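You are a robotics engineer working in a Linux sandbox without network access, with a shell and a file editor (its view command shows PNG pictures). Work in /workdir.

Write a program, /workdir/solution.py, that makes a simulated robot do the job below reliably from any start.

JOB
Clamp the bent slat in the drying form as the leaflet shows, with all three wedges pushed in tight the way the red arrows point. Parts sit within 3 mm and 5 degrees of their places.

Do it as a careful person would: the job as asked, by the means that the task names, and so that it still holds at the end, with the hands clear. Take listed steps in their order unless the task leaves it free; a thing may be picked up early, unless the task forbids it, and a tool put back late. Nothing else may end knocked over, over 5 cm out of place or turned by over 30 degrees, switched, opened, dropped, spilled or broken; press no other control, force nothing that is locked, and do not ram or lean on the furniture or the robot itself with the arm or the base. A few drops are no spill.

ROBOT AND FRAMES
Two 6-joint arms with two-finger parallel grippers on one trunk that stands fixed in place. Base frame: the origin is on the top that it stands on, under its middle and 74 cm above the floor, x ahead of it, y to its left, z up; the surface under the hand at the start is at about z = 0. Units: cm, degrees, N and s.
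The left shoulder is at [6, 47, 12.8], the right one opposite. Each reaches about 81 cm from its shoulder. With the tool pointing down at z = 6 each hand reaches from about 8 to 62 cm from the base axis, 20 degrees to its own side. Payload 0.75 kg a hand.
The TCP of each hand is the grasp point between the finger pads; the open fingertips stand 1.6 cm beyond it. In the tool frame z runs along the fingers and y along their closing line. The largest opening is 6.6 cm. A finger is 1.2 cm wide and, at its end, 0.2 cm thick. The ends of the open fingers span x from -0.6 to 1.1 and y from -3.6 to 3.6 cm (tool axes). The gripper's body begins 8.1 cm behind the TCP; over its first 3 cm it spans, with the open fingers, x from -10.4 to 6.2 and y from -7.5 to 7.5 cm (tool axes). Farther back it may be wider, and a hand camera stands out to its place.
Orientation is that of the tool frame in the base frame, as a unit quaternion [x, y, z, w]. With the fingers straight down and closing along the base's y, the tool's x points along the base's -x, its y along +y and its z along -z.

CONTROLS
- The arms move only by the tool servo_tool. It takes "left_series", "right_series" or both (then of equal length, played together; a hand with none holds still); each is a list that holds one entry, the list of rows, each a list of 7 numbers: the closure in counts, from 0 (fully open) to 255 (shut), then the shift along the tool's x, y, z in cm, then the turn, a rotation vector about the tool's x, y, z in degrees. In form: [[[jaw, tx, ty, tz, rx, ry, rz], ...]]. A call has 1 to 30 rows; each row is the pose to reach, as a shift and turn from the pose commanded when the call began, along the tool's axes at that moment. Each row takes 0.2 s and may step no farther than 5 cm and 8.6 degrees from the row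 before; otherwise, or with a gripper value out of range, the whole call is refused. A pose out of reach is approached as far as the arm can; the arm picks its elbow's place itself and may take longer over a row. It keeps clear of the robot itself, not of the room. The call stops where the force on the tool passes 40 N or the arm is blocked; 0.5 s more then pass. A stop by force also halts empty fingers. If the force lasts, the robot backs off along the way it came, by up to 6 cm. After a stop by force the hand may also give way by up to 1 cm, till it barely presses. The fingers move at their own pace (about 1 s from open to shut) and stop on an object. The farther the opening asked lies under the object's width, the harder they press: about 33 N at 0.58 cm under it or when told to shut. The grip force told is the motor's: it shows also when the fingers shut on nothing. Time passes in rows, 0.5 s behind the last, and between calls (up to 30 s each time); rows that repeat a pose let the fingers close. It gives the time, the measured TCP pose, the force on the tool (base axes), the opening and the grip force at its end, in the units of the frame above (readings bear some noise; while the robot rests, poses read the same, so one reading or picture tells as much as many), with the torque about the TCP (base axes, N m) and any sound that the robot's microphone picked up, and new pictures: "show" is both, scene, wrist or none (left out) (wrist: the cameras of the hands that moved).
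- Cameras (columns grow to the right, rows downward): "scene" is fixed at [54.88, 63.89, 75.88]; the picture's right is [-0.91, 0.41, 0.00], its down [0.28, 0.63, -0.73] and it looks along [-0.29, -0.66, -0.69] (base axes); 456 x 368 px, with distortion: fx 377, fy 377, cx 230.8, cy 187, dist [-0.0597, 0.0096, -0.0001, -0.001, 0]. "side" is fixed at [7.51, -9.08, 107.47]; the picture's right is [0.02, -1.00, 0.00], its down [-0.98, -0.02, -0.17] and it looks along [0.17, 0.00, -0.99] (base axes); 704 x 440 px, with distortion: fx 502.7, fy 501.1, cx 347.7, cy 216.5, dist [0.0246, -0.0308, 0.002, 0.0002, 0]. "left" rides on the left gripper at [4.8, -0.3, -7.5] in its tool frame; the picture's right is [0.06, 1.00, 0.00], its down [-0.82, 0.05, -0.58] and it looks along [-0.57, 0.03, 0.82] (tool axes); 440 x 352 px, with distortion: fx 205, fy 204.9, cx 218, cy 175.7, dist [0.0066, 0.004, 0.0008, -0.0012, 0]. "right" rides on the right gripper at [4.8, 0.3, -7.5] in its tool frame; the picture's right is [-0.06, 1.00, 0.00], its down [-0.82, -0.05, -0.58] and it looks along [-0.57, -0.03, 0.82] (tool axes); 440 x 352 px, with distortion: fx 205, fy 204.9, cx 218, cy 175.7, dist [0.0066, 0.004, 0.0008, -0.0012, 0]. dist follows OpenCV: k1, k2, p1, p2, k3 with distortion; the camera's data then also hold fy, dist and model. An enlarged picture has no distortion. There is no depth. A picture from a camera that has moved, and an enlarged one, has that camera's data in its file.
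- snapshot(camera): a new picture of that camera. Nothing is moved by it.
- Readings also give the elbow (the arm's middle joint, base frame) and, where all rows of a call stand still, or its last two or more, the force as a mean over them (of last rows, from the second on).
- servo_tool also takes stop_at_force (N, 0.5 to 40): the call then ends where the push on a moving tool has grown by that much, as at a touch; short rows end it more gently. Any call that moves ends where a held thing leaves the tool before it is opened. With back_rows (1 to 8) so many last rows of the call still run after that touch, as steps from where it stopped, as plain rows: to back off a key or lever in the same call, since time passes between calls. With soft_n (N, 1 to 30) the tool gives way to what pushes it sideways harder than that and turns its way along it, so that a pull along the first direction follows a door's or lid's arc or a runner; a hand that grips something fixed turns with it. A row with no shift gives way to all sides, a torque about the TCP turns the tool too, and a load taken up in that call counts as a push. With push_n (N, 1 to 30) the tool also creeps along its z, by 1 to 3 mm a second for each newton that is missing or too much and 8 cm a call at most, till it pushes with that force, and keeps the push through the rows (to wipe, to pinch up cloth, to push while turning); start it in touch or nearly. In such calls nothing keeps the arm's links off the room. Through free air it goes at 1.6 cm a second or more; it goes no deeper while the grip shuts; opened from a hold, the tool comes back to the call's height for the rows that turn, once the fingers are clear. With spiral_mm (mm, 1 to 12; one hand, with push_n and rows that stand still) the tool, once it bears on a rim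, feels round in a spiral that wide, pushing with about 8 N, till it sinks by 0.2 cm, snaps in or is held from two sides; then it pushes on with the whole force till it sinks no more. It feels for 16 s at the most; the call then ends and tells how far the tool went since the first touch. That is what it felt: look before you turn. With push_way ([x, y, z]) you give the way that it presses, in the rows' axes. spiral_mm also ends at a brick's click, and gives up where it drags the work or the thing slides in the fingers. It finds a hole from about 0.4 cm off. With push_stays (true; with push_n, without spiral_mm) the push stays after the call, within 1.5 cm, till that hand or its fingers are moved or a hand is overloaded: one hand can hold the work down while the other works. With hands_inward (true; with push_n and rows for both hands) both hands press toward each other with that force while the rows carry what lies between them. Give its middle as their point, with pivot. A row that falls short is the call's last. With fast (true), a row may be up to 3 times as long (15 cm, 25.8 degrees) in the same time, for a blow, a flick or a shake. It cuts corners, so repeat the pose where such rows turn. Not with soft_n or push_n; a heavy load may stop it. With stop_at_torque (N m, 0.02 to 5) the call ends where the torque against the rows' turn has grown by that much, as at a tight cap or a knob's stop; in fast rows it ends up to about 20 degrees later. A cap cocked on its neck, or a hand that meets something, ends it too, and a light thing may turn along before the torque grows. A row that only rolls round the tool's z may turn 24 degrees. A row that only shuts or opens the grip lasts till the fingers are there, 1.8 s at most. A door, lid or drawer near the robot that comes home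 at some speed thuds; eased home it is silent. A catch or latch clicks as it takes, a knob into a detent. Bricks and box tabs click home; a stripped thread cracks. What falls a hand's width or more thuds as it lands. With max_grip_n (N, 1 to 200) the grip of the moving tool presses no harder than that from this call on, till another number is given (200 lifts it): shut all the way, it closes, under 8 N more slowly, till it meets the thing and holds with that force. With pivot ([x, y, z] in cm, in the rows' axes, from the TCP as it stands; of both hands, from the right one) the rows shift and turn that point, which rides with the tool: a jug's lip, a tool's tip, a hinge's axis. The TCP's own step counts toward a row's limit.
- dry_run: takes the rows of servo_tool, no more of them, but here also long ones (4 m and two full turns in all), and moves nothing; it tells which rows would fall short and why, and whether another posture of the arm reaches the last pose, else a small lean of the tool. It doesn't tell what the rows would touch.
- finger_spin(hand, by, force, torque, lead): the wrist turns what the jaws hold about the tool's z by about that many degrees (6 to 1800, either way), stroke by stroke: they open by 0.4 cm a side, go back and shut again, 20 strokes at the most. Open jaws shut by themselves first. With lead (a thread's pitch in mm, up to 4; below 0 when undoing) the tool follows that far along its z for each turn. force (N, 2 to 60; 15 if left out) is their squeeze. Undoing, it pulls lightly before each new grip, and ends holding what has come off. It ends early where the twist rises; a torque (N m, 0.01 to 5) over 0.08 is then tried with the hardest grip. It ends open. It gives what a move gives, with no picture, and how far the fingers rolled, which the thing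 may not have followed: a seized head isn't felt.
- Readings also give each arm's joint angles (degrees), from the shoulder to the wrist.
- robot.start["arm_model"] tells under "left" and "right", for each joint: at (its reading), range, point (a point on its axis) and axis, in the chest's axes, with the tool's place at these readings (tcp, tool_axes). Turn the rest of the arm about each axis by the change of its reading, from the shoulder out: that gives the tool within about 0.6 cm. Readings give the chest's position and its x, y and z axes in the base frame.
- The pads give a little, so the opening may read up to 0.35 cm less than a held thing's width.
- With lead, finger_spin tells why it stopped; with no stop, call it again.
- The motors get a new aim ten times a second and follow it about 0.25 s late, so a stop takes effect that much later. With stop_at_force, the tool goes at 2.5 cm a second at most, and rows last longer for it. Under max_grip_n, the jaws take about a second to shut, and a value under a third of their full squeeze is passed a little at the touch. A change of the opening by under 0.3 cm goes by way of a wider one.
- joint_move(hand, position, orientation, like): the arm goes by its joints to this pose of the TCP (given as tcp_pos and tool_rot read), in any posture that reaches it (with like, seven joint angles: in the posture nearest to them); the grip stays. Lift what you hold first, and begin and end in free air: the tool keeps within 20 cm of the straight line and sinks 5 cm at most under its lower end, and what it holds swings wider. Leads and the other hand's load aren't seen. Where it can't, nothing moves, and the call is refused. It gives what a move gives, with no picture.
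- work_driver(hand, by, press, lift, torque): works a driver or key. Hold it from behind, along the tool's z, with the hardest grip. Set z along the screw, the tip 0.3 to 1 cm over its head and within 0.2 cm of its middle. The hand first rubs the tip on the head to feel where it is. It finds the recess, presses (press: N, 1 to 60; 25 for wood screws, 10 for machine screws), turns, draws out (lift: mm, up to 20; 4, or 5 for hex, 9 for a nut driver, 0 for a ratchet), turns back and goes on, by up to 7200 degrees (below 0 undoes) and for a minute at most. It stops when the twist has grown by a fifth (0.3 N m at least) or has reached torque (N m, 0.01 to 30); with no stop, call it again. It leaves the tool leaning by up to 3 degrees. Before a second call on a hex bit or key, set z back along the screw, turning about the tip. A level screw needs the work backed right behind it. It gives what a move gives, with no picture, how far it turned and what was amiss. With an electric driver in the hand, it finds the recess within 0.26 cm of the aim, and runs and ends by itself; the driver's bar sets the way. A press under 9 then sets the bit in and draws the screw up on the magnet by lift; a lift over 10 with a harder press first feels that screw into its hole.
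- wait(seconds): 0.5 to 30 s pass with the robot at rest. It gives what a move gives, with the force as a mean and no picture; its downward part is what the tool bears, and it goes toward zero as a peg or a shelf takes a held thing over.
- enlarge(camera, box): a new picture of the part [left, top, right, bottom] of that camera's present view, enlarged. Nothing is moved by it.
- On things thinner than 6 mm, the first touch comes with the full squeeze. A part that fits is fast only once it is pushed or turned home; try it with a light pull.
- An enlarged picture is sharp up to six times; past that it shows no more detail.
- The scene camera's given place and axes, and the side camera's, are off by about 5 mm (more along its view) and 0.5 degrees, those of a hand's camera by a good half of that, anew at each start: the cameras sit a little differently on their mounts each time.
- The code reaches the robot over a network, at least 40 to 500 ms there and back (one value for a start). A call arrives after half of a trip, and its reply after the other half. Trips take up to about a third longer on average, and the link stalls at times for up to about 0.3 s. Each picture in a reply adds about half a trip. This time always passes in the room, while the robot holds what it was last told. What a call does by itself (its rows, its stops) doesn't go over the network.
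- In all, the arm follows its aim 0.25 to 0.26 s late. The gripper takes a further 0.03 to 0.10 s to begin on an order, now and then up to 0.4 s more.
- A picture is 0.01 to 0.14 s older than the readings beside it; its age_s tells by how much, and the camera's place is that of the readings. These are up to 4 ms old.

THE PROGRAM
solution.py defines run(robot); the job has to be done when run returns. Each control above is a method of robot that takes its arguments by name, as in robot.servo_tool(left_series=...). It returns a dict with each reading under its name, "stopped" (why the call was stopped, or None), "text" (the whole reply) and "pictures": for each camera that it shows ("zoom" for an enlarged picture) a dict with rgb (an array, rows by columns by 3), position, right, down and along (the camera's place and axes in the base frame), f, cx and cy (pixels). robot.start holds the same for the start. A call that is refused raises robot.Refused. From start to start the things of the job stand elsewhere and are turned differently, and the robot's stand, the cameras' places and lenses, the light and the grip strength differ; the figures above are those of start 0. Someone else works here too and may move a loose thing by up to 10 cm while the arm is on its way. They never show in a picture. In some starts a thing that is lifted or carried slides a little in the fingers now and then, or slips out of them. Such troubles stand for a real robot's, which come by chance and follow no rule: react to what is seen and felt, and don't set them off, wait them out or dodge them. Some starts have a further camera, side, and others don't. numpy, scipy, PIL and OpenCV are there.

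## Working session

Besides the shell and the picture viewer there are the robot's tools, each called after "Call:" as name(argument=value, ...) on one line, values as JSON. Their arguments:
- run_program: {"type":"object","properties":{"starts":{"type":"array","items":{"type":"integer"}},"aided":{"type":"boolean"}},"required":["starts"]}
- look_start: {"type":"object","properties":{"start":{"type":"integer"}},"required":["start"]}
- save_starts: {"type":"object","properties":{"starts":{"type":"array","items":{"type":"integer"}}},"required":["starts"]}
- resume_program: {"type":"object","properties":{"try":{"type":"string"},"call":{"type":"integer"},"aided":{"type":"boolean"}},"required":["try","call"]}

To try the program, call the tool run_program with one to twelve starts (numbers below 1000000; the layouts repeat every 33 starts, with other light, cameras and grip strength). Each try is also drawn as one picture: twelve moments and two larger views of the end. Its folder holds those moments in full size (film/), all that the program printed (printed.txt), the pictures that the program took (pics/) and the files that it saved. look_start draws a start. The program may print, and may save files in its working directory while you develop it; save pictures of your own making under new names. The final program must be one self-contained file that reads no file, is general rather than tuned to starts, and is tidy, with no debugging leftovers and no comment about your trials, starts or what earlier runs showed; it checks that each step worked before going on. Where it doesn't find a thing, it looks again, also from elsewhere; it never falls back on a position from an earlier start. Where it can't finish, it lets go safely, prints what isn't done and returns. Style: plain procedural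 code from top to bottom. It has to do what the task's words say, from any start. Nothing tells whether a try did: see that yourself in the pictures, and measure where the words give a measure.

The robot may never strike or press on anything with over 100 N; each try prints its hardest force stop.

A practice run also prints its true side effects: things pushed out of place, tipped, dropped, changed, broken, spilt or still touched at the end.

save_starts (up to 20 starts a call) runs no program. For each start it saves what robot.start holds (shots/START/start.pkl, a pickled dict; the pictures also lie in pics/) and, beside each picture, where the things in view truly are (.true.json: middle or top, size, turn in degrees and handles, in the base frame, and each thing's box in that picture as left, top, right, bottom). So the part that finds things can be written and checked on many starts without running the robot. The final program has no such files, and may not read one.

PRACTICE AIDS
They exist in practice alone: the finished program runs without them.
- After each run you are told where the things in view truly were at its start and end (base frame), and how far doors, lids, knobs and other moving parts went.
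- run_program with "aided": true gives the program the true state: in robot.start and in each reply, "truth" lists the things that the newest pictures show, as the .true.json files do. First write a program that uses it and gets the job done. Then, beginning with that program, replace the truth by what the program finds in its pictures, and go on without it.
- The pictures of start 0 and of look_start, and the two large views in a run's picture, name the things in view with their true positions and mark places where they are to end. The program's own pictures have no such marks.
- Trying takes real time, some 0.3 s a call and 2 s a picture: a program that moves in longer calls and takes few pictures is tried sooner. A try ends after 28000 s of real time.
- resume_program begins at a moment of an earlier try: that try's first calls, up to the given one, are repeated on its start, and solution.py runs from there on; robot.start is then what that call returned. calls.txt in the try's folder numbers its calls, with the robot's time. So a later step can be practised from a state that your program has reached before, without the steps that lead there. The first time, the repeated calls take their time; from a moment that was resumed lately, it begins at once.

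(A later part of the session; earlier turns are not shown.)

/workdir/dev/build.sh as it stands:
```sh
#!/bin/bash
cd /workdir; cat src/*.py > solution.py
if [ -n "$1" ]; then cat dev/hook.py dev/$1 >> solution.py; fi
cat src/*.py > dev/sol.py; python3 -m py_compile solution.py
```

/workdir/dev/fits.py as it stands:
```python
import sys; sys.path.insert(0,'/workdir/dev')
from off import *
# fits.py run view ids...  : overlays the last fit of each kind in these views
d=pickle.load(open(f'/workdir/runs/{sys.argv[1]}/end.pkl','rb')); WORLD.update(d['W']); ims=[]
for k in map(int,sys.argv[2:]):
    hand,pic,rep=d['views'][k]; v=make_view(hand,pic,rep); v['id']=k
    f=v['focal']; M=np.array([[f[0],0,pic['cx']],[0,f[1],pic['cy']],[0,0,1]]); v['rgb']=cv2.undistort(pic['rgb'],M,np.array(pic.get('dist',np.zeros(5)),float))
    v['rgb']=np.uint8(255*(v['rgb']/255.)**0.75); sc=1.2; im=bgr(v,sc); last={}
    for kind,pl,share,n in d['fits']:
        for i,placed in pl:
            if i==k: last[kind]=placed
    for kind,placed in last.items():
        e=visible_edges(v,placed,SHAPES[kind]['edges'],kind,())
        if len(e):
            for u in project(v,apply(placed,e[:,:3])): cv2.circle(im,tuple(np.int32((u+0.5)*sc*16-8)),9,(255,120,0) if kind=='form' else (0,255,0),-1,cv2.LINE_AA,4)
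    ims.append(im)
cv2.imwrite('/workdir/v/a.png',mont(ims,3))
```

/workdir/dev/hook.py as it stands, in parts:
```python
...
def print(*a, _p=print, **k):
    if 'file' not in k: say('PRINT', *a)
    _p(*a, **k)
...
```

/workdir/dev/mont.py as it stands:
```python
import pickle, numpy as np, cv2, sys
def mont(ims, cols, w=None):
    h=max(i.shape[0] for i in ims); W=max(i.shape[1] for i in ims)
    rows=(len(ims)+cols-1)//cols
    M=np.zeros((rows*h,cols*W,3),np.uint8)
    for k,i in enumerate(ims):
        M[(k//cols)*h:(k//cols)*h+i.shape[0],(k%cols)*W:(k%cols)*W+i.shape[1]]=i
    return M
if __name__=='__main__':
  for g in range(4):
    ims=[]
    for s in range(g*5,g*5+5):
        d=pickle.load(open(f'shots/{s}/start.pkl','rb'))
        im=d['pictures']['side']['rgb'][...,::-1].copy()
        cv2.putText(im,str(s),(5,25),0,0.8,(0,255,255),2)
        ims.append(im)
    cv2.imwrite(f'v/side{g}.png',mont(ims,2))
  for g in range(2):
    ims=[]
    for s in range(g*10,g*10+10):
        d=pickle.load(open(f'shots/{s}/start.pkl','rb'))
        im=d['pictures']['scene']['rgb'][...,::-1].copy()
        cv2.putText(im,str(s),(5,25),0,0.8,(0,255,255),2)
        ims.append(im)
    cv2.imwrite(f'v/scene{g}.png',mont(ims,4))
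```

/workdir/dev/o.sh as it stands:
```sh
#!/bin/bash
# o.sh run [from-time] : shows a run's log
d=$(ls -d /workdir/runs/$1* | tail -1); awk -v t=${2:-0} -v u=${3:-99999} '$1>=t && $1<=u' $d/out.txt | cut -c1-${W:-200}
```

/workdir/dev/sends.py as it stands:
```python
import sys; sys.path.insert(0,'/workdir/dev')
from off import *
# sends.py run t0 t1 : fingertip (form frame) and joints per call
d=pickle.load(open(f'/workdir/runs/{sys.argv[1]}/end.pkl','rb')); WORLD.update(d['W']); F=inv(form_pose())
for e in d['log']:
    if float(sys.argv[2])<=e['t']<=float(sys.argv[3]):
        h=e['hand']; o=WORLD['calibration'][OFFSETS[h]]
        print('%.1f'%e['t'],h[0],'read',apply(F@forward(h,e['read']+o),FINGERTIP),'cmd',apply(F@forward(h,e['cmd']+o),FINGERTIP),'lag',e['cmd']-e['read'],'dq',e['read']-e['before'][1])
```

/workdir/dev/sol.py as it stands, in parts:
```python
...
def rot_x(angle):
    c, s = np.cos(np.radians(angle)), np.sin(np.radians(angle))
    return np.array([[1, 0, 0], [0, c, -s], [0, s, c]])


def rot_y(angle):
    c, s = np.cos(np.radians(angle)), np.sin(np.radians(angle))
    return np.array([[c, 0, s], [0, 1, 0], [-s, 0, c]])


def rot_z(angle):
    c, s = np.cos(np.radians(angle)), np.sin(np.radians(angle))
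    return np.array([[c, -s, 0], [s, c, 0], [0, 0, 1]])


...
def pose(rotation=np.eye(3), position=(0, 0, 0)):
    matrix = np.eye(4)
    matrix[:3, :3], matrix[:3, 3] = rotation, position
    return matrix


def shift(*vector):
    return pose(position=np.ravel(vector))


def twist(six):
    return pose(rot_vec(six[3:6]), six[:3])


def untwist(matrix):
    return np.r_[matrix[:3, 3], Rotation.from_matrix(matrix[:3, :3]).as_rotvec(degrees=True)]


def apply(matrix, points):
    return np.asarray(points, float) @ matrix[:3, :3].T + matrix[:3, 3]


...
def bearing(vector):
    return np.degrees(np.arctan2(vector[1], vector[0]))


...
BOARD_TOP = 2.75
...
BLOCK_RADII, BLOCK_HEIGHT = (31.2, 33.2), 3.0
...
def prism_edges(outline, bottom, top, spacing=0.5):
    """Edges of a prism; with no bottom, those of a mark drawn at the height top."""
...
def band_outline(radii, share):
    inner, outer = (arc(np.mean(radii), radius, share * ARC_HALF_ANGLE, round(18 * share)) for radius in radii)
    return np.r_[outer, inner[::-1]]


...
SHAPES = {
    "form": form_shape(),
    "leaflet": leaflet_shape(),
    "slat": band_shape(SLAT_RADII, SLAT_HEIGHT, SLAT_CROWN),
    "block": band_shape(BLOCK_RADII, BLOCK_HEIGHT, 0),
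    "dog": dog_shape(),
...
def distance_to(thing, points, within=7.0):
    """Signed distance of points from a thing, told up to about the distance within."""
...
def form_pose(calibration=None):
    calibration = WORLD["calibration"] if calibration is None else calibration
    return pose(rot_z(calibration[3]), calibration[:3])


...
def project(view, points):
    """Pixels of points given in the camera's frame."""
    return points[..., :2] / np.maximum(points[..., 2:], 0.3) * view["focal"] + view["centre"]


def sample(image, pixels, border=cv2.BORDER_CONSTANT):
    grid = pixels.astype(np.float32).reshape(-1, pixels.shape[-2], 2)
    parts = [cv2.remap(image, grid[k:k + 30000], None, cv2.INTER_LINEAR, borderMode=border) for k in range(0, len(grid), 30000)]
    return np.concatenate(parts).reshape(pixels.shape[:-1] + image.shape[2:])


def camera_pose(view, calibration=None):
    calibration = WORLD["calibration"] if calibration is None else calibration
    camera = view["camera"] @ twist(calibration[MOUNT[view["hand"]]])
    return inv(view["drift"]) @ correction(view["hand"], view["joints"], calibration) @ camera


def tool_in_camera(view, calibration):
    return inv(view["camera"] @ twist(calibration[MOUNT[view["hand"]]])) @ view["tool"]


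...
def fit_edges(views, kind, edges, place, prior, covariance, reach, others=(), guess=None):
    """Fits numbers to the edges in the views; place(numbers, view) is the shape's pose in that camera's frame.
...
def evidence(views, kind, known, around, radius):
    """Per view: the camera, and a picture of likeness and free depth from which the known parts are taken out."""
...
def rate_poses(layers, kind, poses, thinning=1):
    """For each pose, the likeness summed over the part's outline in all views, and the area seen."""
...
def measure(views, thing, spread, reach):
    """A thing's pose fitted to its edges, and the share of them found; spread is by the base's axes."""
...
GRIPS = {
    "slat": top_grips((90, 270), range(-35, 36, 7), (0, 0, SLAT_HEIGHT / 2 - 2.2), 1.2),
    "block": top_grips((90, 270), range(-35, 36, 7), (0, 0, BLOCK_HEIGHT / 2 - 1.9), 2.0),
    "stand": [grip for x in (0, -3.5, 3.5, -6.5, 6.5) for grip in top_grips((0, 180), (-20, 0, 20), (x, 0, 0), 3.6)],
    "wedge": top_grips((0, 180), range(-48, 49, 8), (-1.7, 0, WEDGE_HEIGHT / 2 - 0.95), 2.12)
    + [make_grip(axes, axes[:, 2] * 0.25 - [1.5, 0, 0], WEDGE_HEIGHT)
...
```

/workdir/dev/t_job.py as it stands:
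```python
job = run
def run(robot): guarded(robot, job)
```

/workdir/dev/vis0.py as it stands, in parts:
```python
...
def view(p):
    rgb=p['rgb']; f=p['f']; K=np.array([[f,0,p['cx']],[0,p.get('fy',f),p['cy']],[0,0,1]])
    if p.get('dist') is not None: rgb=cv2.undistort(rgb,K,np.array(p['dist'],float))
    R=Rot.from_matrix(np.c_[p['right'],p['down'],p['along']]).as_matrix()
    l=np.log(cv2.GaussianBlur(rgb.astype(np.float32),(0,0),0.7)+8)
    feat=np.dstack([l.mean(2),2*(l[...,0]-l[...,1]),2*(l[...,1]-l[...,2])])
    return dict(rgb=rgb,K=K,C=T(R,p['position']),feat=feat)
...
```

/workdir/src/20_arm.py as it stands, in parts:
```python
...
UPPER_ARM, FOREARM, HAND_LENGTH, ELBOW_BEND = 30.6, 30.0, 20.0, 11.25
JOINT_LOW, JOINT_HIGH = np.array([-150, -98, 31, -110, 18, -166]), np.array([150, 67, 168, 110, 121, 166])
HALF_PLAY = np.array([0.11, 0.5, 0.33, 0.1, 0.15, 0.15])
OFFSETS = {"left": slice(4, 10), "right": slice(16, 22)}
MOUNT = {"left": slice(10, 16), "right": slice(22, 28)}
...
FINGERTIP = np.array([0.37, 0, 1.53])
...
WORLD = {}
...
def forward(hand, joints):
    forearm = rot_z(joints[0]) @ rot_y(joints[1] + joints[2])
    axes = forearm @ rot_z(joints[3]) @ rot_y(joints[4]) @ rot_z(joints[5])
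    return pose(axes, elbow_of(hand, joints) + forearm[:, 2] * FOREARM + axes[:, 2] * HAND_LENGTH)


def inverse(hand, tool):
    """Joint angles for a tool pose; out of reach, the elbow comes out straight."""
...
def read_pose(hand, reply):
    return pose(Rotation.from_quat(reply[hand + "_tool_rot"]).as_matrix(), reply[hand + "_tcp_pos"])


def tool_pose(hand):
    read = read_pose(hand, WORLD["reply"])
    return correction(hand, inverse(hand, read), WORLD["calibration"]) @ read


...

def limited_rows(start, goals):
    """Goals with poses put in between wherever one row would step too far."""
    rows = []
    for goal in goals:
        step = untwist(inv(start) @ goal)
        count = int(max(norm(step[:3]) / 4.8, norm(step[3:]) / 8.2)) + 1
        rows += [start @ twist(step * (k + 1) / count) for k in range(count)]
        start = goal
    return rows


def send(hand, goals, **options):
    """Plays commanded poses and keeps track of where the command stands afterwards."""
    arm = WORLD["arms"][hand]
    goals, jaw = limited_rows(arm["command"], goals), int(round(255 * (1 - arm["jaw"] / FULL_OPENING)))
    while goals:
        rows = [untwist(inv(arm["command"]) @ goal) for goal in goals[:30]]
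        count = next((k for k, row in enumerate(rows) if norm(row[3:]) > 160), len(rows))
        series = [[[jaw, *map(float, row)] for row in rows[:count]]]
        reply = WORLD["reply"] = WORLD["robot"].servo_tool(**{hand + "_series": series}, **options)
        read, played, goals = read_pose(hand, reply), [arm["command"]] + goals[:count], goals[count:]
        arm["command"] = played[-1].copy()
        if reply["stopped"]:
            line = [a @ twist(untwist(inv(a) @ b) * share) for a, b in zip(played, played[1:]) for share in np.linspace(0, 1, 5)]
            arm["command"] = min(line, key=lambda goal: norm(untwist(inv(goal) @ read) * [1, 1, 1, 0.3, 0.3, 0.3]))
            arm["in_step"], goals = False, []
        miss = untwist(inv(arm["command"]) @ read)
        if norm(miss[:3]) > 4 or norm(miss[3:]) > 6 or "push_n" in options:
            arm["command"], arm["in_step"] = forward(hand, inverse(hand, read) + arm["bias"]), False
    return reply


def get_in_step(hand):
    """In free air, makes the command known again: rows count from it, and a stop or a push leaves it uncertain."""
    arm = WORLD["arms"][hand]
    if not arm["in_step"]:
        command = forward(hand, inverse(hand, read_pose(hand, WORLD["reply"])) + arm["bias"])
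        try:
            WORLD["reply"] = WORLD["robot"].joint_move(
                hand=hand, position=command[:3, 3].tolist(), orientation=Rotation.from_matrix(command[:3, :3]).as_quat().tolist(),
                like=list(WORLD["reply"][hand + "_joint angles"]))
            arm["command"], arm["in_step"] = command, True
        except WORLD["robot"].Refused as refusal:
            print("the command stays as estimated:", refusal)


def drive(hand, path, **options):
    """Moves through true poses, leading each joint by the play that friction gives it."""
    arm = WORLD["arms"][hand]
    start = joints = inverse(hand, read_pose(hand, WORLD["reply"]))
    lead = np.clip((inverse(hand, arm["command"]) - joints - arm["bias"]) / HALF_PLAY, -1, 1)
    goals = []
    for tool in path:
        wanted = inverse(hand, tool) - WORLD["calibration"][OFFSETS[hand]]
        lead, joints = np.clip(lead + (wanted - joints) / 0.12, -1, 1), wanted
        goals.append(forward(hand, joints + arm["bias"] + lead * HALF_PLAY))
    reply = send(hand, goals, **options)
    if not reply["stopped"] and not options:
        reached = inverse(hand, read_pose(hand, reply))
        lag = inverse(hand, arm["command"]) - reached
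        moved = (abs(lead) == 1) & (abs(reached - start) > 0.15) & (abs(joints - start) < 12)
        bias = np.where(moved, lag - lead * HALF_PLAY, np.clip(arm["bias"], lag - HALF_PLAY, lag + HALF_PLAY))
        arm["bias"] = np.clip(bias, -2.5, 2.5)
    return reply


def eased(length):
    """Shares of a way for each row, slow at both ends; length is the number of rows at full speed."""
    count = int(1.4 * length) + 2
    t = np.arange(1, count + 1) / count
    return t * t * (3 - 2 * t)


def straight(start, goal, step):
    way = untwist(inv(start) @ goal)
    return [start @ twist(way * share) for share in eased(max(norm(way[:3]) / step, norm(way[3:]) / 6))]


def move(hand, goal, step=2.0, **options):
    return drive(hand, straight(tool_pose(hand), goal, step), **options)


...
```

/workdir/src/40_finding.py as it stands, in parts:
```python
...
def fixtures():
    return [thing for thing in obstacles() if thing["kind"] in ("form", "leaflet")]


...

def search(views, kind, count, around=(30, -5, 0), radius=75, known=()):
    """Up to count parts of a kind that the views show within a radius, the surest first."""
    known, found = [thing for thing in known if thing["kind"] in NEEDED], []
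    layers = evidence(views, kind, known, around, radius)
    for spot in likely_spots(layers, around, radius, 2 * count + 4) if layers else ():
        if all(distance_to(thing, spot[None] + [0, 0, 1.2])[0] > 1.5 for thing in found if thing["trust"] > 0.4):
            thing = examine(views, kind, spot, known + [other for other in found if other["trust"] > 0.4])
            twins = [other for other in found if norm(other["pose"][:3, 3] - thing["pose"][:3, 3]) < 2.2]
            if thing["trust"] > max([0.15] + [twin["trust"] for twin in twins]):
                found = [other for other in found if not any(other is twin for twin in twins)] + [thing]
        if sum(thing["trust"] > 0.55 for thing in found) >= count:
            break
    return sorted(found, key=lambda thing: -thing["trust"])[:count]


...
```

```bash
cd /workdir && W=190 dev/o.sh 020_start2 80 330 | grep -v "search [dws][oet]"; python3 dev/sends.py 020_start2 108 126;  python3 dev/sends.py 020_start2 186 196
```

```text
 102.2    lies slat True v[21] share 0.94 n 97 change [-0.25 -0.28  0.04 -0.    0.03  0.58]
 106.1    lies slat True v[22] share 0.91 n 93 change [-0.03 -0.09  0.02  0.08 -0.04  0.1 ]
 111.4  pick slat True opening 1.14
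 115.6    in hand v[23] share 0.80 n 36 change [-0.05  0.06  0.02  2.4   2.22 -0.72] opening 1.14
 115.6    form v[23] share 0.62 n 35 [ 0.22  0.28 -0.05 -0.06  0.01 -0.01]
 123.1     settle left left 0.25 [ 0.23 -0.06  0.11] in 4.6 s
 124.3  let go left [-20.14  26.34   2.88] yaw 180.0 tilt 0.8 F [7.9, 5.8, 24.8]
 128.3   plan slat [15.22 14.86  2.9 ] cost 3.9 right 13 True cpu 0.8
 128.3  PICK slat right [15.21 14.68  4.71] yaw -89.9 tilt 20.3 -> [ 33.76 -11.28   7.03] yaw 90.0 tilt 21.0
 139.0    lies slat False v[24] share 0.39 n 41 change [ 0.  0.  0. -0.  0.  0.]
 152.2   search slat [25, 26] ['[12.37 14.95  2.06] yaw -179.1 tilt 0.1 t0.55'] cpu 1.3
 152.2  pick slat False opening 6.59
 152.2   plan slat [12.37 14.95  2.06] cost 3.5 right 13 True cpu 0.6
 152.2  PICK slat right [12.38 14.75  3.87] yaw -89.1 tilt 20.9 -> [ 33.76 -11.28   7.03] yaw 90.0 tilt 21.0
 163.7    lies slat True v[27] share 0.99 n 106 change [-0.27  0.05  0.01 -0.08  0.04 -0.58]
 167.1    lies slat True v[28] share 0.96 n 78 change [-0.05  0.03  0.12 -0.01 -0.    0.19]
 177.0  pick slat True opening 1.1
 186.4    in hand v[29] share 0.57 n 17 change [ 0.01 -0.01 -0.09 -0.81 -2.9  -1.38] opening 1.1
 186.4    form v[29] share 1.00 n 88 [ 0.1  -0.08 -0.01  0.01 -0.   -0.18]
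 195.4  let go right [-1.42  0.    5.68] yaw 0.1 tilt 0.7 F [-1.7, 1.2, 23.3]
 206.7    form v[30] share 0.98 n 294 [ 0.1  -0.05 -0.01 -0.01 -0.02 -0.04]
 206.7    lies slat False v[30] share 0.41 n 63 change [ 0. -0.  0.  0. -0.  0.]
 217.3    form v[31] share 0.91 n 258 [ 0.13 -0.06 -0.05 -0.25 -0.38 -0.09]
 217.3    lies slat True v[31] share 0.87 n 135 change [-0.49  0.15 -0.1  -0.16  0.27 -1.34]
 217.3  ERROR slat None [-1.91  0.16  0.38  0.29 -0.33 -1.28]
 217.3  push slat right [ 31.61 -11.31   5.67] yaw -0.0 tilt 16.0 length 1.91
 240.6  PUSHED slat from 0.00 to 2.21 went 2.008
 240.6   creep 0.20>0.15 0.20>0.21 0.11>0.02 0.10>-0.01 0.11>0.01 0.10>0.00 0.10>-0.01 0.11>-0.00
 251.4    form v[32] share 0.90 n 196 [ 0.11 -0.14  0.01 -0.21 -0.09 -0.14]
 251.4    lies slat True v[32] share 0.98 n 195 change [-0.02  0.22  0.03  0.09  0.28 -0.34]
 251.4  ERROR slat None [-0.02  0.22  0.03  0.09  0.28 -0.34]
 251.4 STEP block None
 251.4   plan block [31.49 33.59  1.71] cost 3.5 left 8 True cpu 1.1
 251.4  PICK block left [32.39 33.54  2.6 ] yaw 178.1 tilt 21.0 -> [ 30.66 -10.59   5.16] yaw -90.0 tilt 21.0
 261.1    lies block True v[33] share 1.00 n 93 change [-0.06  0.04 -0.06 -0.01 -0.01  0.43]
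 264.4    lies block True v[34] share 0.94 n 94 change [-0.02  0.12 -0.07  0.04 -0.02 -0.04]
 269.4  pick block True opening 1.92
 275.2    in hand v[35] share 0.92 n 36 change [-0.01  0.03  0.02  1.12 -0.89  0.44] opening 1.92
 275.2    form v[35] share 1.00 n 28 [ 0.12  0.01 -0.02  0.   -0.    0.19]
 279.7  let go left [-4.55 -0.1   4.06] yaw 0.2 tilt 0.4 F [3.0, -4.7, 7.9]
 294.1    form v[36] share 1.00 n 211 [ 0.1  -0.06  0.   -0.03 -0.04 -0.1 ]
 294.1    lies block True v[36] share 0.98 n 170 change [-0.11 -0.04  0.04  0.06 -0.18  0.14]
 294.1  ERROR block None [-3.06 -0.14 -0.15 -0.29 -0.4   0.36]
 294.1  push block right [ 28.94 -11.63   5.24] yaw 180.0 tilt 25.0 length 3.06
 315.8  PUSHED block from 0.00 to 3.36 went 3.070
 315.8   creep 0.20>0.22 0.20>0.07 0.16>-0.00 0.16>0.02 0.15>-0.02
 320.4    form v[37] share 0.98 n 235 [ 0.09 -0.09 -0.01 -0.03 -0.03 -0.1 ]
 320.4    lies block True v[37] share 0.97 n 173 change [-0.15 -0.15 -0.04 -0.08 -0.11  0.29]
 320.4  ERROR block None [-0.15 -0.15 -0.04 -0.08 -0.11  0.29]
 320.4 STEP dog 0
 320.4   plan dog [ 21.86 -18.8    3.88] cost 0.9 right 1 True cpu 3.1
 320.4   plan dog [ 10.48 -31.41   3.82] cost 0.9 right 1 True cpu 2.2
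 320.4   plan dog [49.63 -9.9   1.25] cost inf None None True cpu 1.6
 320.4  PICK dog right [ 21.69 -18.86   6.56] yaw 20.4 tilt 11.8 -> [31.64  0.07  7.25] yaw -120.0 tilt 12.0
108.3 l read [ 6.   23.07  3.25] cmd [ 6.19 23.06  3.56] lag [ 0.2  -0.4   0.11 -0.11 -0.38 -0.36] dq [ 0.13  1.72  3.2  -0.02 -5.58 -0.31]
109.8 l read [ 5.94 23.15  3.04] cmd [ 6.19 23.06  3.56] lag [ 0.21 -0.49 -0.16 -0.2  -0.17 -0.05] dq [-0.01  0.09  0.27  0.09 -0.21 -0.31]
111.4 l read [ 5.82 23.39  5.75] cmd [ 6.35 22.93  8.07] lag [ 0.09 -2.   -1.06 -0.07  0.16  0.03] dq [ 0.11 -1.77 -2.59 -0.07  5.24 -0.03]
115.6 l read [-20.25  26.16   6.89] cmd [-20.29  25.96   7.07] lag [-0.09 -0.26 -0.02 -0.16 -0.37  0.45] dq [-28.04 -29.72  40.85  -2.98 -12.59  19.36]
116.9 l read [-20.22  26.71   6.15] cmd [-20.15  26.43   6.98] lag [-0.17 -1.44  0.07  0.28 -0.47 -0.15] dq [-0.67 -1.22  3.26  1.89 -3.85 -0.59]
118.5 l read [-20.25  26.37   3.53] cmd [-20.4   26.23   3.54] lag [-0.24 -0.08  0.15 -0.15 -0.51  0.  ] dq [-0.59  3.27  2.19  0.8  -6.   -1.09]
119.3 l read [-20.22  26.37   3.47] cmd [-20.62  26.27   3.29] lag [-0.46  0.29  0.04 -0.57 -0.16  0.21] dq [ 0.14 -0.02  0.19 -0.22 -0.39  0.12]
120.1 l read [-20.19  26.37   3.43] cmd [-20.8   26.24   3.24] lag [-0.8   0.35 -0.02 -0.58 -0.02  0.08] dq [ 0.12  0.31 -0.36 -0.2   0.51  0.18]
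120.8 l read [-20.21  26.36   3.42] cmd [-21.02  26.27   3.08] lag [-1.11  0.38  0.3  -0.62 -0.36  0.06] dq [-0.03  0.02 -0.01  0.03 -0.02 -0.21]
121.6 l read [-20.18  26.35   3.4 ] cmd [-21.23  26.35   2.95] lag [-1.38  0.49  0.39 -0.83 -0.21  0.33] dq [-0.04 -0.07  0.16  0.17 -0.29 -0.15]
122.4 l read [-20.18  26.35   3.4 ] cmd [-21.49  26.5    2.83] lag [-1.66  0.59  0.48 -1.03  0.13  0.47] dq [ 0.   -0.    0.01 -0.01 -0.01  0.09]
123.1 l read [-20.19  26.36   3.4 ] cmd [-21.73  26.58   2.72] lag [-1.93  0.72  0.54 -1.23  0.29  0.6 ] dq [-0.01 -0.02  0.03  0.   -0.01 -0.02]
124.3 l read [-20.2   26.29   3.22] cmd [-21.93  26.56   1.98] lag [-2.17  1.56  0.78 -1.37 -0.32  0.41] dq [-0.02  0.11  0.35 -0.07 -0.87  0.34]
125.5 l read [-21.83  26.73   1.86] cmd [-21.93  26.56   1.98] lag [-0.07 -0.2   0.04 -0.35 -0.36  0.27] dq [-2.09  1.76  0.73 -1.02  0.03  0.14]
186.4 r read [-1.63  0.23 10.65] cmd [-1.44  0.23 11.17] lag [-0.11 -0.56 -0.17 -0.22 -0.06 -0.04] dq [-25.84 -13.49  12.5  -14.16  36.99 155.77]
187.8 r read [-1.45 -0.09  9.33] cmd [-1.26  0.07 11.01] lag [-0.2  -2.08 -0.18  0.24 -0.18  0.13] dq [-1.09 -0.13  2.52  1.51 -2.81  0.74]
189.4 r read [-1.36  0.05  6.61] cmd [-1.29  0.08  6.84] lag [-0.21 -0.32 -0.02  0.34 -0.11  0.1 ] dq [-0.07  0.51  4.16  0.22 -5.95  0.97]
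190.2 r read [-1.48 -0.05  6.14] cmd [-1.43 -0.09  6.18] lag [-0.21 -0.05 -0.04  0.29  0.03 -0.02] dq [-0.02  0.5   0.17  0.15  0.02  0.02]
190.9 r read [-1.48 -0.05  6.14] cmd [-1.44 -0.15  6.01] lag [-0.2   0.21 -0.08  0.21  0.16 -0.16] dq [0. 0. 0. 0. 0. 0.]
191.7 r read [-1.47 -0.05  6.14] cmd [-1.44 -0.2   5.83] lag [-0.19  0.46 -0.1   0.12  0.24 -0.26] dq [-0.01  0.01 -0.02 -0.    0.01 -0.01]
192.5 r read [-1.46 -0.06  6.14] cmd [-1.48 -0.25  5.63] lag [-0.13  0.55  0.18  0.04  0.01 -0.16] dq [-0.03  0.16 -0.25  0.04  0.28 -0.15]
193.3 r read [-1.46 -0.06  6.14] cmd [-1.48 -0.18  5.41] lag [-0.05  0.64  0.43 -0.05 -0.51  0.06] dq [0. 0. 0. 0. 0. 0.]
194.0 r read [-1.46 -0.06  6.14] cmd [-1.53 -0.21  5.22] lag [-0.11  0.75  0.62  0.17 -0.71 -0.04] dq [ 0.15 -0.02  0.07 -0.31 -0.04  0.28]
195.4 r read [-1.42 -0.02  5.73] cmd [-1.57 -0.27  4.12] lag [-0.32  1.51  0.74  0.63 -0.89  0.04] dq [ 0.   -0.12  0.9  -0.06 -1.38 -0.04]
```

```bash
cd /workdir && python3 dev/fits.py 020_start2 22 23 24 28 29 30 31 70 71
```

```text
(no output)
```

View /workdir/v/a.png

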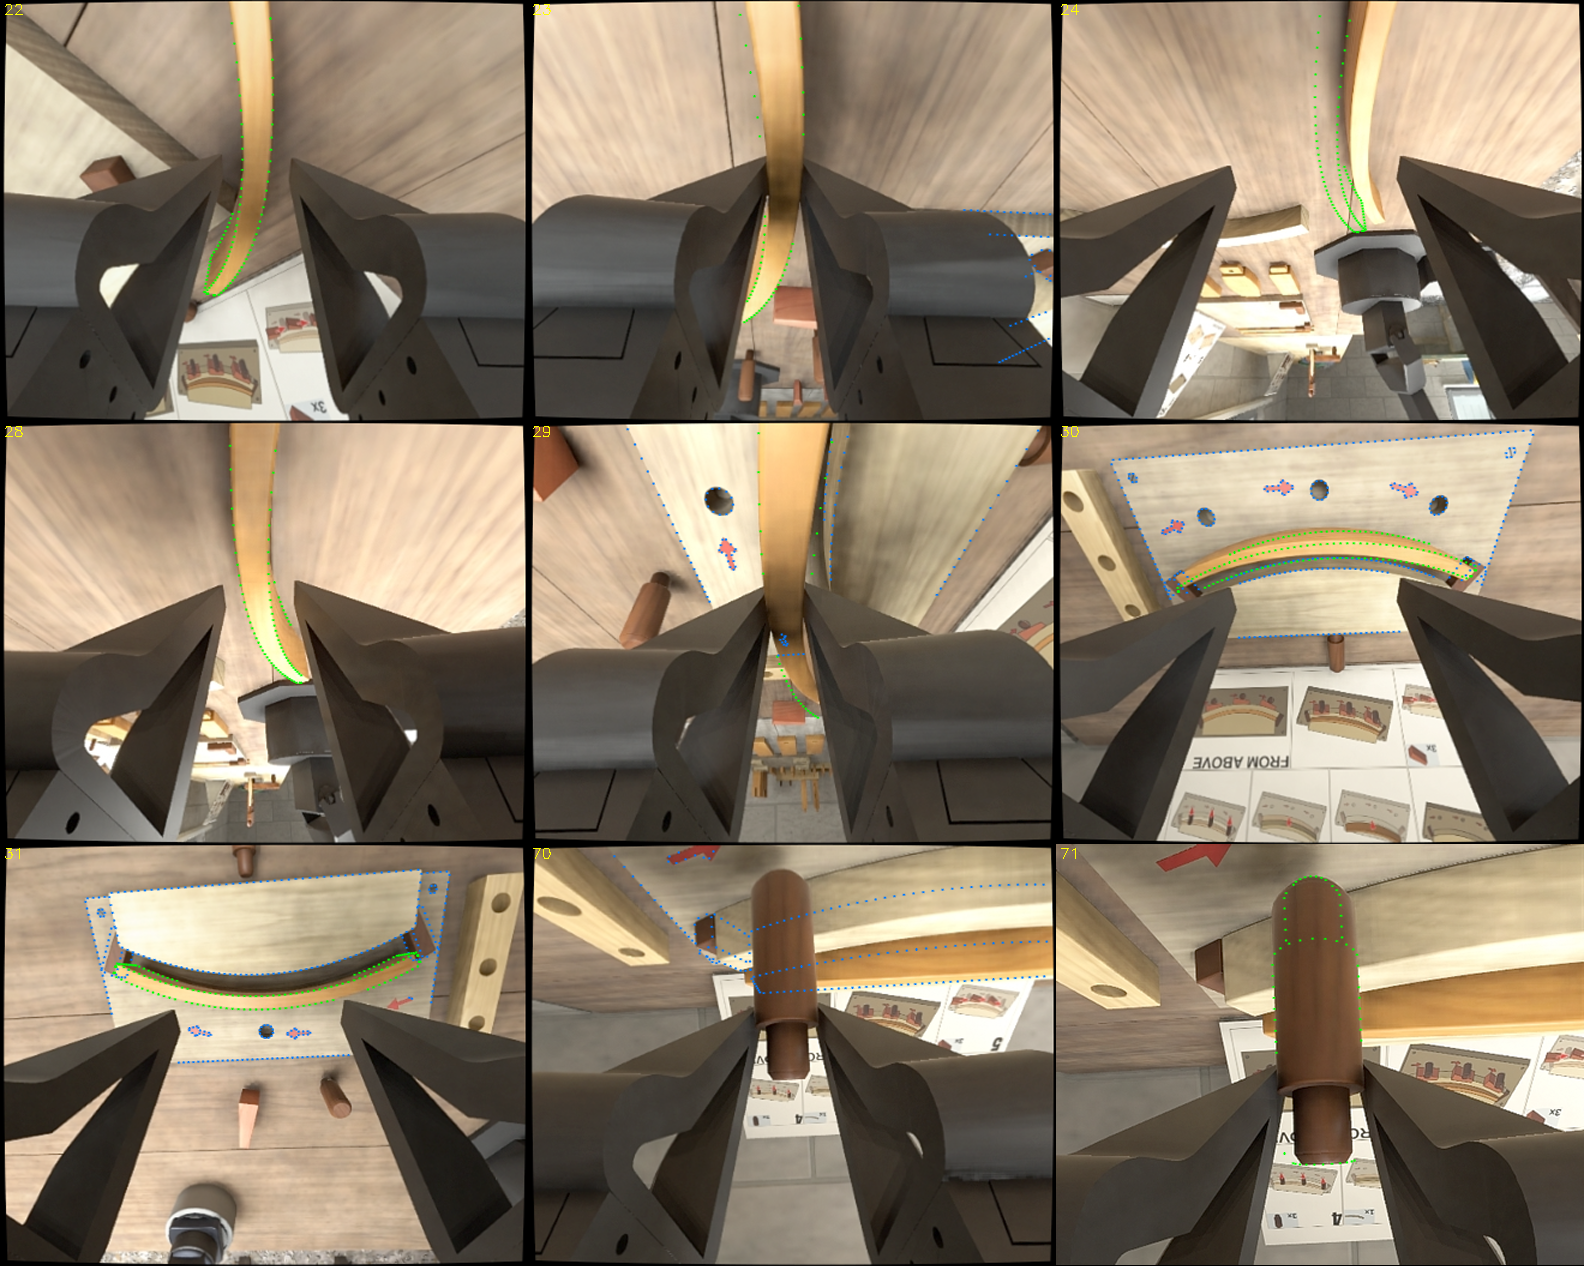

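```bash
cd /workdir
python3 - <<'EOF'
import re
p='src/20_arm.py'; s=open(p).read()
s=s.replace('''HALF_PLAY = np.array([0.11, 0.5, 0.33, 0.1, 0.15, 0.15])\n''','')
s=s.replace('''def limited_rows(start, goals):''','''def sag_and_play(hand, joints):
    """How far each joint's command must lie off it to bear the arm's weight, and how much farther to overcome friction."""
    upper, fore = np.sin(np.radians([joints[1] + ELBOW_BEND, joints[1] + joints[2]]))
    load = 0.008 * (3 * UPPER_ARM * upper + 2 * FOREARM * fore)
    sag = np.array([0, -1.21 * load, -0.5, 0, 0, 0]) + WORLD["arms"][hand]["bias"]
    return sag, np.array([0.12, 0.14 + 0.68 * abs(load), 0.35, 0.1, 0.16, 0.15])


def resting_command(hand):
    """The command that would hold the arm where it is read to be."""
    joints = inverse(hand, read_pose(hand, WORLD["reply"]))
    return forward(hand, joints + sag_and_play(hand, joints)[0])


def limited_rows(start, goals):''')
s=s.replace('''forward(hand, inverse(hand, read) + arm["bias"]), False''','''resting_command(hand), False''')
s=s.replace('''        command = forward(hand, inverse(hand, read_pose(hand, WORLD["reply"])) + arm["bias"])
''','''        arm["bias"] = np.zeros(6)
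        command = resting_command(hand)
''')
a=s.index('def drive('); b=s.index('def eased(')
s=s[:a]+'''def drive(hand, path, free=True):
    """Moves through true poses, leading each joint by its sag and play; in free air it learns what is left over."""
    arm = WORLD["arms"][hand]
    start = joints = inverse(hand, read_pose(hand, WORLD["reply"]))
    sag, play = sag_and_play(hand, joints)
    lead = np.clip((inverse(hand, arm["command"]) - joints - sag) / play, -1, 1)
    goals = []
    for tool in path:
        wanted = inverse(hand, tool) - WORLD["calibration"][OFFSETS[hand]]
        lead, joints = np.clip(lead + (wanted - joints) / 0.12, -1, 1), wanted
        sag, play = sag_and_play(hand, joints)
        goals.append(forward(hand, joints + sag + lead * play))
    reply = send(hand, goals)
    if free and not reply["stopped"]:
        reached = inverse(hand, read_pose(hand, reply))
        lag = inverse(hand, arm["command"]) - reached - sag
        moved = (abs(lead) == 1) & (abs(reached - start) > 0.15) & (abs(joints - start) < 12)
        change = np.where(moved, 0.7 * (lag - lead * play), np.clip(0, lag - play, lag + play))
        arm["bias"] = np.clip(arm["bias"] + change, -2, 2)
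    return reply


'''+s[b:]
s=s.replace('''def move(hand, goal, step=2.0, **options):
    return drive(hand, straight(tool_pose(hand), goal, step), **options)
''','''def move(hand, goal, step=2.0, free=True):
    return drive(hand, straight(tool_pose(hand), goal, step), free)


def feel_down(hand, goal, beyond, step=0.35):
    """Sinks to a pose and beyond it, but no farther than the tool follows; gives how far above the pose it stays."""
    for height in np.arange(-beyond, (tool_pose(hand) - goal)[2, 3] - 0.1, step)[::-1]:
        stopped = drive(hand, [shift(0, 0, height) @ goal] * 2, False)["stopped"]
        if stopped or (tool_pose(hand) - goal)[2, 3] > height + 0.55:
            break
    return (tool_pose(hand) - goal)[2, 3]
''')
s=s.replace('''def send(hand, goals, **options):''','''def send(hand, goals):''').replace('''servo_tool(**{hand + "_series": series}, **options)''','''servo_tool(**{hand + "_series": series})''').replace(''' or norm(miss[3:]) > 6 or "push_n" in options:''',''' or norm(miss[3:]) > 6:''')
s=s.replace("rows count from it, and a stop or a push leaves it uncertain","rows count from it, and a stop leaves it uncertain")
open(p,'w').write(s)
EOF
grep -n "options\|HALF_PLAY" src/20_arm.py src/60_handling.py src/90_run.py
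cat > dev/inhand.py <<'EOF'
import sys; sys.path.insert(0,'/workdir/dev')
from off import *
import time
# inhand.py run view... : multi-start in-hand fits
d,vs=load(sys.argv[1])
for k in map(int,sys.argv[2:]):
    v=vs[k]; kind,pl,share,n=[f for f in d['fits'] if f[0]!='form' and f[1][0][0]==k][-1]
    start=inv(tool_in_camera(v,WORLD['calibration']))@pl[0][1]; tip=shift(FINGERTIP)
    g=min(GRIPS[kind],key=lambda g:norm(untwist(g['pose']@start)*[1,1,1,.1,.1,.1])); start=inv(g['pose'])
    down=-v['tool'][2,:3]; print(k,kind,share,n)
    for slide,pitch in itertools.product((0,0.7,1.4),(0,-7,7)):
        t=time.time(); guess=np.r_[slide*down,0,pitch,0]
        r=fit_edges([v],kind,SHAPES[kind]['edges'],lambda trial,seen: tool_in_camera(seen,WORLD['calibration'])@tip@twist(trial)@inv(tip)@start,guess,np.diag(np.square([0.3,0.06,0.3,2,4,2])),0.4)
        print('  ',slide,pitch,r[0],'%.2f'%r[2],r[3],np.sqrt(np.diag(r[1])),'%.2fs'%(time.time()-t))
EOF
python3 dev/inhand.py 020_start2 23 29 35
```

```text
23 slat 0.8 36
   0 0 [ 0.04  0.07  0.25  2.76  1.99 -0.76] 0.75 38 [0.28 0.05 0.19 1.27 0.8  0.62] 0.05s
   0 -7 [  0.03   0.01  -0.16   0.33 -11.93   1.54] 0.57 21 [0.28 0.05 0.2  1.34 1.19 0.65] 0.05s
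   0 7 [-0.04  0.06 -0.01  2.24  6.33 -1.2 ] 0.54 26 [0.28 0.05 0.2  1.38 1.12 0.73] 0.05s
   0.7 0 [ 0.07  0.09  0.64  3.18  0.59 -1.17] 0.94 50 [0.27 0.04 0.15 1.26 0.62 0.6 ] 0.05s
   0.7 -7 [ 0.1   0.09  0.67  3.09  0.36 -1.25] 0.94 49 [0.27 0.04 0.16 1.26 0.63 0.6 ] 0.05s
   0.7 7 [0.21 0.01 0.87 1.39 8.17 1.98] 0.52 17 [0.28 0.05 0.22 1.42 1.15 1.  ] 0.05s
   1.4 0 [ 0.28 -0.01  1.47  1.16  3.02  1.84] 0.53 18 [0.28 0.05 0.22 1.38 1.27 0.88] 0.05s
   1.4 -7 [ 0.14  0.08  1.11  2.7  -0.98 -2.  ] 0.87 46 [0.28 0.05 0.2  1.31 0.76 0.62] 0.05s
   1.4 7 [0.22 0.   1.33 1.34 8.19 1.66] 0.53 20 [0.27 0.05 0.2  1.3  1.1  0.74] 0.05s
29 slat 0.5666666666666667 17
   0 0 [ 0.08 -0.01  0.01 -0.95  1.72 -1.43] 0.96 26 [0.26 0.05 0.2  1.35 0.81 1.07] 0.05s
   0 -7 [ 0.06  0.01  0.01  0.17 -5.38 -1.09] 0.54 15 [0.27 0.05 0.19 1.34 1.1  0.99] 0.05s
   0 7 [ 0.01  0.02 -0.07 -0.04  2.99 -1.04] 0.93 26 [0.26 0.05 0.2  1.34 0.74 1.12] 0.05s
   0.7 0 [ 0.21 -0.07  0.53 -2.36  0.04  0.4 ] 1.00 32 [0.26 0.05 0.16 1.25 0.69 0.87] 0.05s
   0.7 -7 [ 0.25 -0.03  0.5  -1.01 -8.04 -0.73] 0.48 14 [0.28 0.05 0.23 1.36 1.3  1.07] 0.05s
   0.7 7 [ 0.11 -0.07  0.42 -1.21  7.02  1.46] 0.60 21 [0.25 0.05 0.19 1.27 0.74 0.87] 0.05s
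   1.4 0 [ 0.34 -0.1   0.93 -1.62 -1.27  1.6 ] 0.92 34 [0.26 0.05 0.17 1.25 0.71 0.77] 0.05s
   1.4 -7 [ 0.4  -0.1   0.99 -1.44 -1.74  1.77] 0.91 32 [0.27 0.05 0.18 1.27 0.77 0.79] 0.05s
   1.4 7 [ 0.55 -0.06  1.25 -1.87 11.43 -1.19] 0.70 19 [0.24 0.05 0.19 1.28 0.96 1.18] 0.05s
35 block 0.9230769230769231 36
   0 0 [-0.01  0.03  0.01  1.06 -1.06  0.45] 0.97 38 [0.26 0.04 0.15 1.31 1.15 0.72] 0.04s
   0 -7 [-0.02  0.03  0.04  0.99 -1.73  0.46] 0.97 37 [0.26 0.04 0.15 1.31 1.21 0.73] 0.04s
   0 7 [-0.    0.03 -0.    1.24 -0.32  0.41] 0.88 37 [0.26 0.04 0.15 1.31 1.08 0.72] 0.04s
   0.7 0 [-0.03  0.04  0.18  1.04 -1.57  0.17] 0.95 37 [0.26 0.04 0.16 1.31 1.26 0.74] 0.04s
   0.7 -7 [-0.07  0.04  0.26  0.85 -2.96  0.12] 0.92 36 [0.27 0.04 0.18 1.31 1.39 0.77] 0.04s
   0.7 7 [-0.16  0.03  0.46  0.63  6.66  0.77] 0.66 31 [0.27 0.04 0.15 1.33 1.04 0.67] 0.04s
   1.4 0 [-0.31  0.01  0.9   0.49 -5.1  -1.15] 0.58 25 [0.28 0.05 0.23 1.31 1.69 0.84] 0.04s
   1.4 -7 [-0.39  0.    1.06  0.13 -7.49 -1.27] 0.60 25 [0.27 0.04 0.22 1.29 1.65 0.83] 0.04s
   1.4 7 [-0.51  0.02  1.24  0.16  8.8   0.47] 0.41 23 [0.25 0.04 0.23 1.38 1.15 0.66] 0.04s
```

```bash
cd /workdir && cat > dev/flip.py <<'EOF'
import sys; sys.path.insert(0,'/workdir/dev')
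from off import *
import glob
# for all near views at pick-ups: share of the fit and of its look-alike
for run in sys.argv[1:]:
    d,vs=load(run); WORLD['things']=[]; WORLD['held']={}
    L=[l.split() for l in open(f'/workdir/runs/{run}/out.txt')]; inpick=False; out=[]
    for l in L:
        if l[1]=='PICK': inpick=True
        if l[1]=='pick' or l[1]=='PRINT': inpick=False
        if inpick and l[1]=='lies' and l[3]=='True' and l[2]!='block':
            k=int(l[4][2:-1]); v=vs[k]; kind,pl,share,n=[f for f in d['fits'] if f[0]!='form' and f[1][0][0]==k][-1]
            P=camera_pose(v)@pl[0][1]; flip={'dog':rot_y(180),'wedge':rot_z(180),'slat':rot_x(180)}[kind]; s=''
            for Q in (P,P@pose(flip)):
                placed,sh=measure([v],{'kind':kind,'pose':Q},[.5,.5,.15,1,1,4],0.6)
                m,a=rate_poses(evidence([v],kind,(),placed[:3,3],15),kind,placed[None]); s+=' %.2f/%.2f'%(sh,m[0]/a[0])
            out.append('%s%d%s%s'%(kind[0],k,'L' if abs(P[2,2])<.9 else '',s))
    print(run[-7:],' | '.join(out))
EOF
python3 dev/flip.py 020_start2 020_start1 020_start4 019_start9
```

```text
_start2 s21 0.94/0.60 0.71/0.47 | s22 0.89/0.63 0.89/0.61 | s27 0.99/0.75 0.73/0.65 | s28 0.96/0.68 0.69/0.60 | d39 0.98/0.89 0.75/0.81 | d41 0.98/0.84 0.79/0.77 | d49 0.98/0.98 0.68/0.86 | d51 1.00/0.98 0.73/0.90 | d59L 0.62/0.78 1.00/0.95 | d61L 0.63/0.84 0.99/0.97 | d65L 0.69/0.82 0.96/0.96 | d67L 0.65/0.85 0.96/0.97 | d85 0.99/0.49 0.77/0.31 | d87 0.97/0.45 0.73/0.19 | d95 0.97/0.28 0.62/0.12 | d97 0.98/0.21 0.71/0.05 | d101L 1.00/0.94 0.52/0.79 | d103L 0.99/0.93 0.60/0.77 | w111 1.00/0.57 0.64/0.37 | w113 1.00/0.89 0.34/0.76 | w125 1.00/0.95 0.41/0.73 | w127 1.00/0.95 0.36/0.73 | w143 1.00/0.98 0.55/0.72 | w145 1.00/0.98 0.58/0.73
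_start1 s21 0.87/0.71 0.82/0.69 | s22 0.99/0.43 0.76/0.33 | d32 0.98/0.82 0.78/0.73 | d34 0.99/0.88 0.75/0.76 | d42 0.95/0.85 0.71/0.77 | d44 0.97/0.84 0.71/0.77 | d52L 0.95/0.93 0.53/0.78 | d54L 0.96/0.89 0.65/0.80 | d58L 1.00/0.86 0.62/0.70 | d60L 1.00/0.86 0.59/0.70 | w68 0.99/0.88 0.44/0.66 | w70 1.00/0.95 0.43/0.75 | w86 0.97/0.86 0.40/0.65 | w88 1.00/0.92 0.24/0.73 | w108 1.00/0.23 0.41/0.09 | w110 1.00/0.19 0.55/0.16
_start4 s21 0.97/0.43 0.72/0.31 | s22 0.95/0.42 0.69/0.30 | d32 1.00/0.96 0.65/0.88 | d34 1.00/0.95 0.71/0.88 | d42 1.00/0.78 0.82/0.71 | d44 1.00/0.83 0.83/0.79 | d52 1.00/0.91 0.73/0.83 | d54 0.97/0.91 0.78/0.81 | w62 1.00/0.94 0.47/0.80 | w64 1.00/0.91 0.51/0.72 | w80 1.00/0.99 0.36/0.82 | w82 1.00/0.99 0.30/0.78 | w98 1.00/0.96 0.67/0.79 | w100 0.96/0.90 0.67/0.73
_start9 s21 0.94/0.38 0.78/0.40 | s22 0.96/0.38 0.80/0.31 | d32 1.00/0.98 0.75/0.97 | d34 1.00/0.98 0.69/0.98 | d42 0.94/0.98 0.79/0.96 | d44 1.00/0.98 0.79/0.97 | d52 1.00/0.77 0.80/0.68 | d54 1.00/0.82 0.84/0.76 | w62 1.00/0.97 0.51/0.75 | w64 1.00/0.94 0.45/0.76 | w82 0.95/0.98 0.56/0.76 | w84 1.00/0.93 0.58/0.75 | w98 0.96/0.99 0.53/0.74 | w100 1.00/0.99 0.58/0.72
```

```bash
cd /workdir && python3 - <<'EOF'
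p='src/40_finding.py'; s=open(p).read()
s=s.replace('''def search(views, kind, count''','''def edge_strength(views, grid):
    """For twelve directions, how clearly the views show an edge that runs that way at each point of a level grid."""
    total, seen = 0, 0.5
    for view in views:
        pixels = project(view, apply(inv(camera_pose(view)), grid))
        clear = sample(cv2.erode(255 - view["mask"], np.ones((7, 7), np.uint8), borderValue=0), pixels) == 255
        down, along = np.gradient(sample(view["features"], pixels) * np.float32([1, 2, 2]), axis=(0, 1))
        steps = np.array([norm(down * np.cos(angle) - along * np.sin(angle), axis=2) for angle in np.radians(range(0, 180, 15))])
        total, seen = total + clear * np.clip((steps - 2 * np.roll(steps, 6, 0)) / 0.04, 0, 1), seen + clear
    return np.float32([cv2.GaussianBlur(layer, (0, 0), 0.8) for layer in total / seen])


def block_on_board(views, known):
    """The block standing on the board, whose colour it shares: found by the outline of its top alone."""
    cell, xs, ys = 0.2, np.arange(-130, 130), np.arange(-175, 175)
    grid = apply(form_pose(), np.dstack([*np.meshgrid(xs * cell, ys * cell), np.full((len(ys), len(xs)), BOARD_TOP + BLOCK_HEIGHT)]))
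    taken = np.min([distance_to(thing, grid.reshape(-1, 3) - [0, 0, 1.5], 0.1) for thing in fixtures() + known], axis=0) < -0.25
    strength = edge_strength(views, grid) - taken.reshape(grid.shape[:2])
    outline = prism_edges(band_outline(BLOCK_RADII, 1), None, 0, 0.8)
    guesses = []
    for yaw in range(0, 360, 2):
        corners = np.int32(np.round(outline[:, :3] @ rot_z(yaw).T / cell))[:, :2] + 80
        ways = np.int32(np.round((bearing(outline[:, 3:5].T) + yaw) / 15)) % 12
        merit = sum(strength[way, y:y + len(ys) - 160, x:x + len(xs) - 160] for way, (x, y) in zip(ways, corners))
        row, column = np.unravel_index(merit.argmax(), merit.shape)
        guesses.append((merit.max(), pose(rot_z(yaw + WORLD["calibration"][3]), grid[row + 80, column + 80] - [0, 0, BLOCK_HEIGHT / 2])))
    nearest = sorted(views, key=lambda view: norm(view["camera"][:3, 3] - form_pose()[:3, 3]))[:4]
    fits = [measure(nearest, {"kind": "block", "pose": placed}, [0.4, 0.4, 0.1, 0.4, 0.4, 2], 0.5)
            for _, placed in sorted(guesses, key=lambda guess: -guess[0])[:8]]
    found, share = max(fits, key=lambda fit: fit[1])
    return {"kind": "block", "pose": found, "loose": 0.4, "trust": 2.5 * (share - 0.6)}


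def search(views, kind, count''')
s=s.replace('''    layers = evidence(views, kind, known, around, radius)
    for spot in likely''','''    if kind == "block" and distance_to(fixtures()[0], np.array([around]), radius)[0] < radius:
        found = [thing for thing in [block_on_board(views, known)] if thing["trust"] > 0.3]
    layers = evidence(views, kind, known, around, radius)
    for spot in likely''')
open(p,'w').write(s)
EOF
dev/build.sh t_job.py
cat > dev/blk.py <<'EOF'
import sys; sys.path.insert(0,'/workdir/dev')
from off import *
import time
for run,sets in (('020_start0',[(32,33),(32,33,34),(30,31),range(35,46),range(2,21),(22,23,24)]),('020_start5',[(34,35),(34,35,36),(32,33),range(2,21)]),('020_start3',[(31,32),(33,34),(33,34,35),range(2,21)]),('020_start1',[range(2,21),(-1,-3,-5)])):
    d,vs=load(run); known=[t for t in WORLD['things'] if t['kind'] not in ('block','leaflet')]; WORLD['things']=[t for t in WORLD['things'] if t['kind']!='block']
    for ids in sets:
        t=time.time(); b=block_on_board([vs[k] for k in ids],known if len(ids)<15 else []); P=inv(form_pose())@b['pose']
        print(run,list(ids)[:3],P[:3,3],'%.1f'%bearing(P[:3,0]),'trust %.2f'%b['trust'],'%.1fs'%(time.time()-t))
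EOF
python3 dev/blk.py; W=150 dev/o.sh 020_start3 230 300
```

```text
020_start0 [32, 33] [-2.57 -4.83  4.21] 3.9 trust 0.83 3.6s
020_start0 [32, 33, 34] [-2.55 -4.83  4.18] 4.0 trust 0.81 4.1s
020_start0 [30, 31] [-2.55 -4.96  4.2 ] 4.0 trust 0.77 3.3s
020_start0 [35, 36, 37] [-2.53 -4.91  4.16] 4.2 trust 0.82 6.3s
020_start0 [2, 3, 4] [-0.35 -0.91  4.33] 1.4 trust -0.62 8.0s
020_start0 [22, 23, 24] [-1.77 -0.4   4.3 ] 3.3 trust -0.42 3.8s
020_start5 [34, 35] [-2.37  5.77  4.09] -5.3 trust 0.72 3.5s
020_start5 [34, 35, 36] [-2.38  5.82  4.12] -5.5 trust 0.69 5.0s
020_start5 [32, 33] [-2.35  5.75  4.09] -5.1 trust 0.81 3.6s
020_start5 [2, 3, 4] [-0.28 -0.    4.01] -0.7 trust -0.60 8.0s
020_start3 [31, 32] [-4.67  0.05  4.11] -4.4 trust 0.67 3.5s
020_start3 [33, 34] [-4.65  0.16  4.25] -4.5 trust 0.63 3.4s
020_start3 [33, 34, 35] [-4.66  0.13  4.23] -4.5 trust 0.61 4.6s
020_start3 [2, 3, 4] [-0.26  2.72  4.31] -6.2 trust -0.70 7.0s
020_start1 [2, 3, 4] [-0.33 -0.72  4.26] 0.8 trust -0.49 7.9s
020_start1 [-1, -3, -5] [-1.63 -0.07  4.19] 0.2 trust 0.81 4.9s
 236.9  let go left [-4.53 -0.1   4.81] yaw -0.1 tilt 0.8 F [0.7, -1.1, 0.7]
 248.1    form v[29] share 0.89 n 271 [-0.03  0.03  0.01  0.07 -0.01  0.06]
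 248.1    lies block False v[29] share 0.47 n 97 change [ 0.  0.  0.  0.  0. -0.]
 260.1    form v[30] share 0.80 n 159 [ 0.1   0.02 -0.01  0.04  0.04  0.  ]
 260.1    lies block True v[30] share 0.85 n 135 change [-0.13 -0.23  0.02 -0.05  0.02 -3.61]
 260.1 PRINT trouble: the block isn't seen at its place
 278.4   search block [31, 32] ['[44.39 -2.13  4.14] yaw -14.0 tilt 0.1 t0.17'] cpu 4.0
 289.6   search block [31, 32, 33] [] cpu 3.8
```

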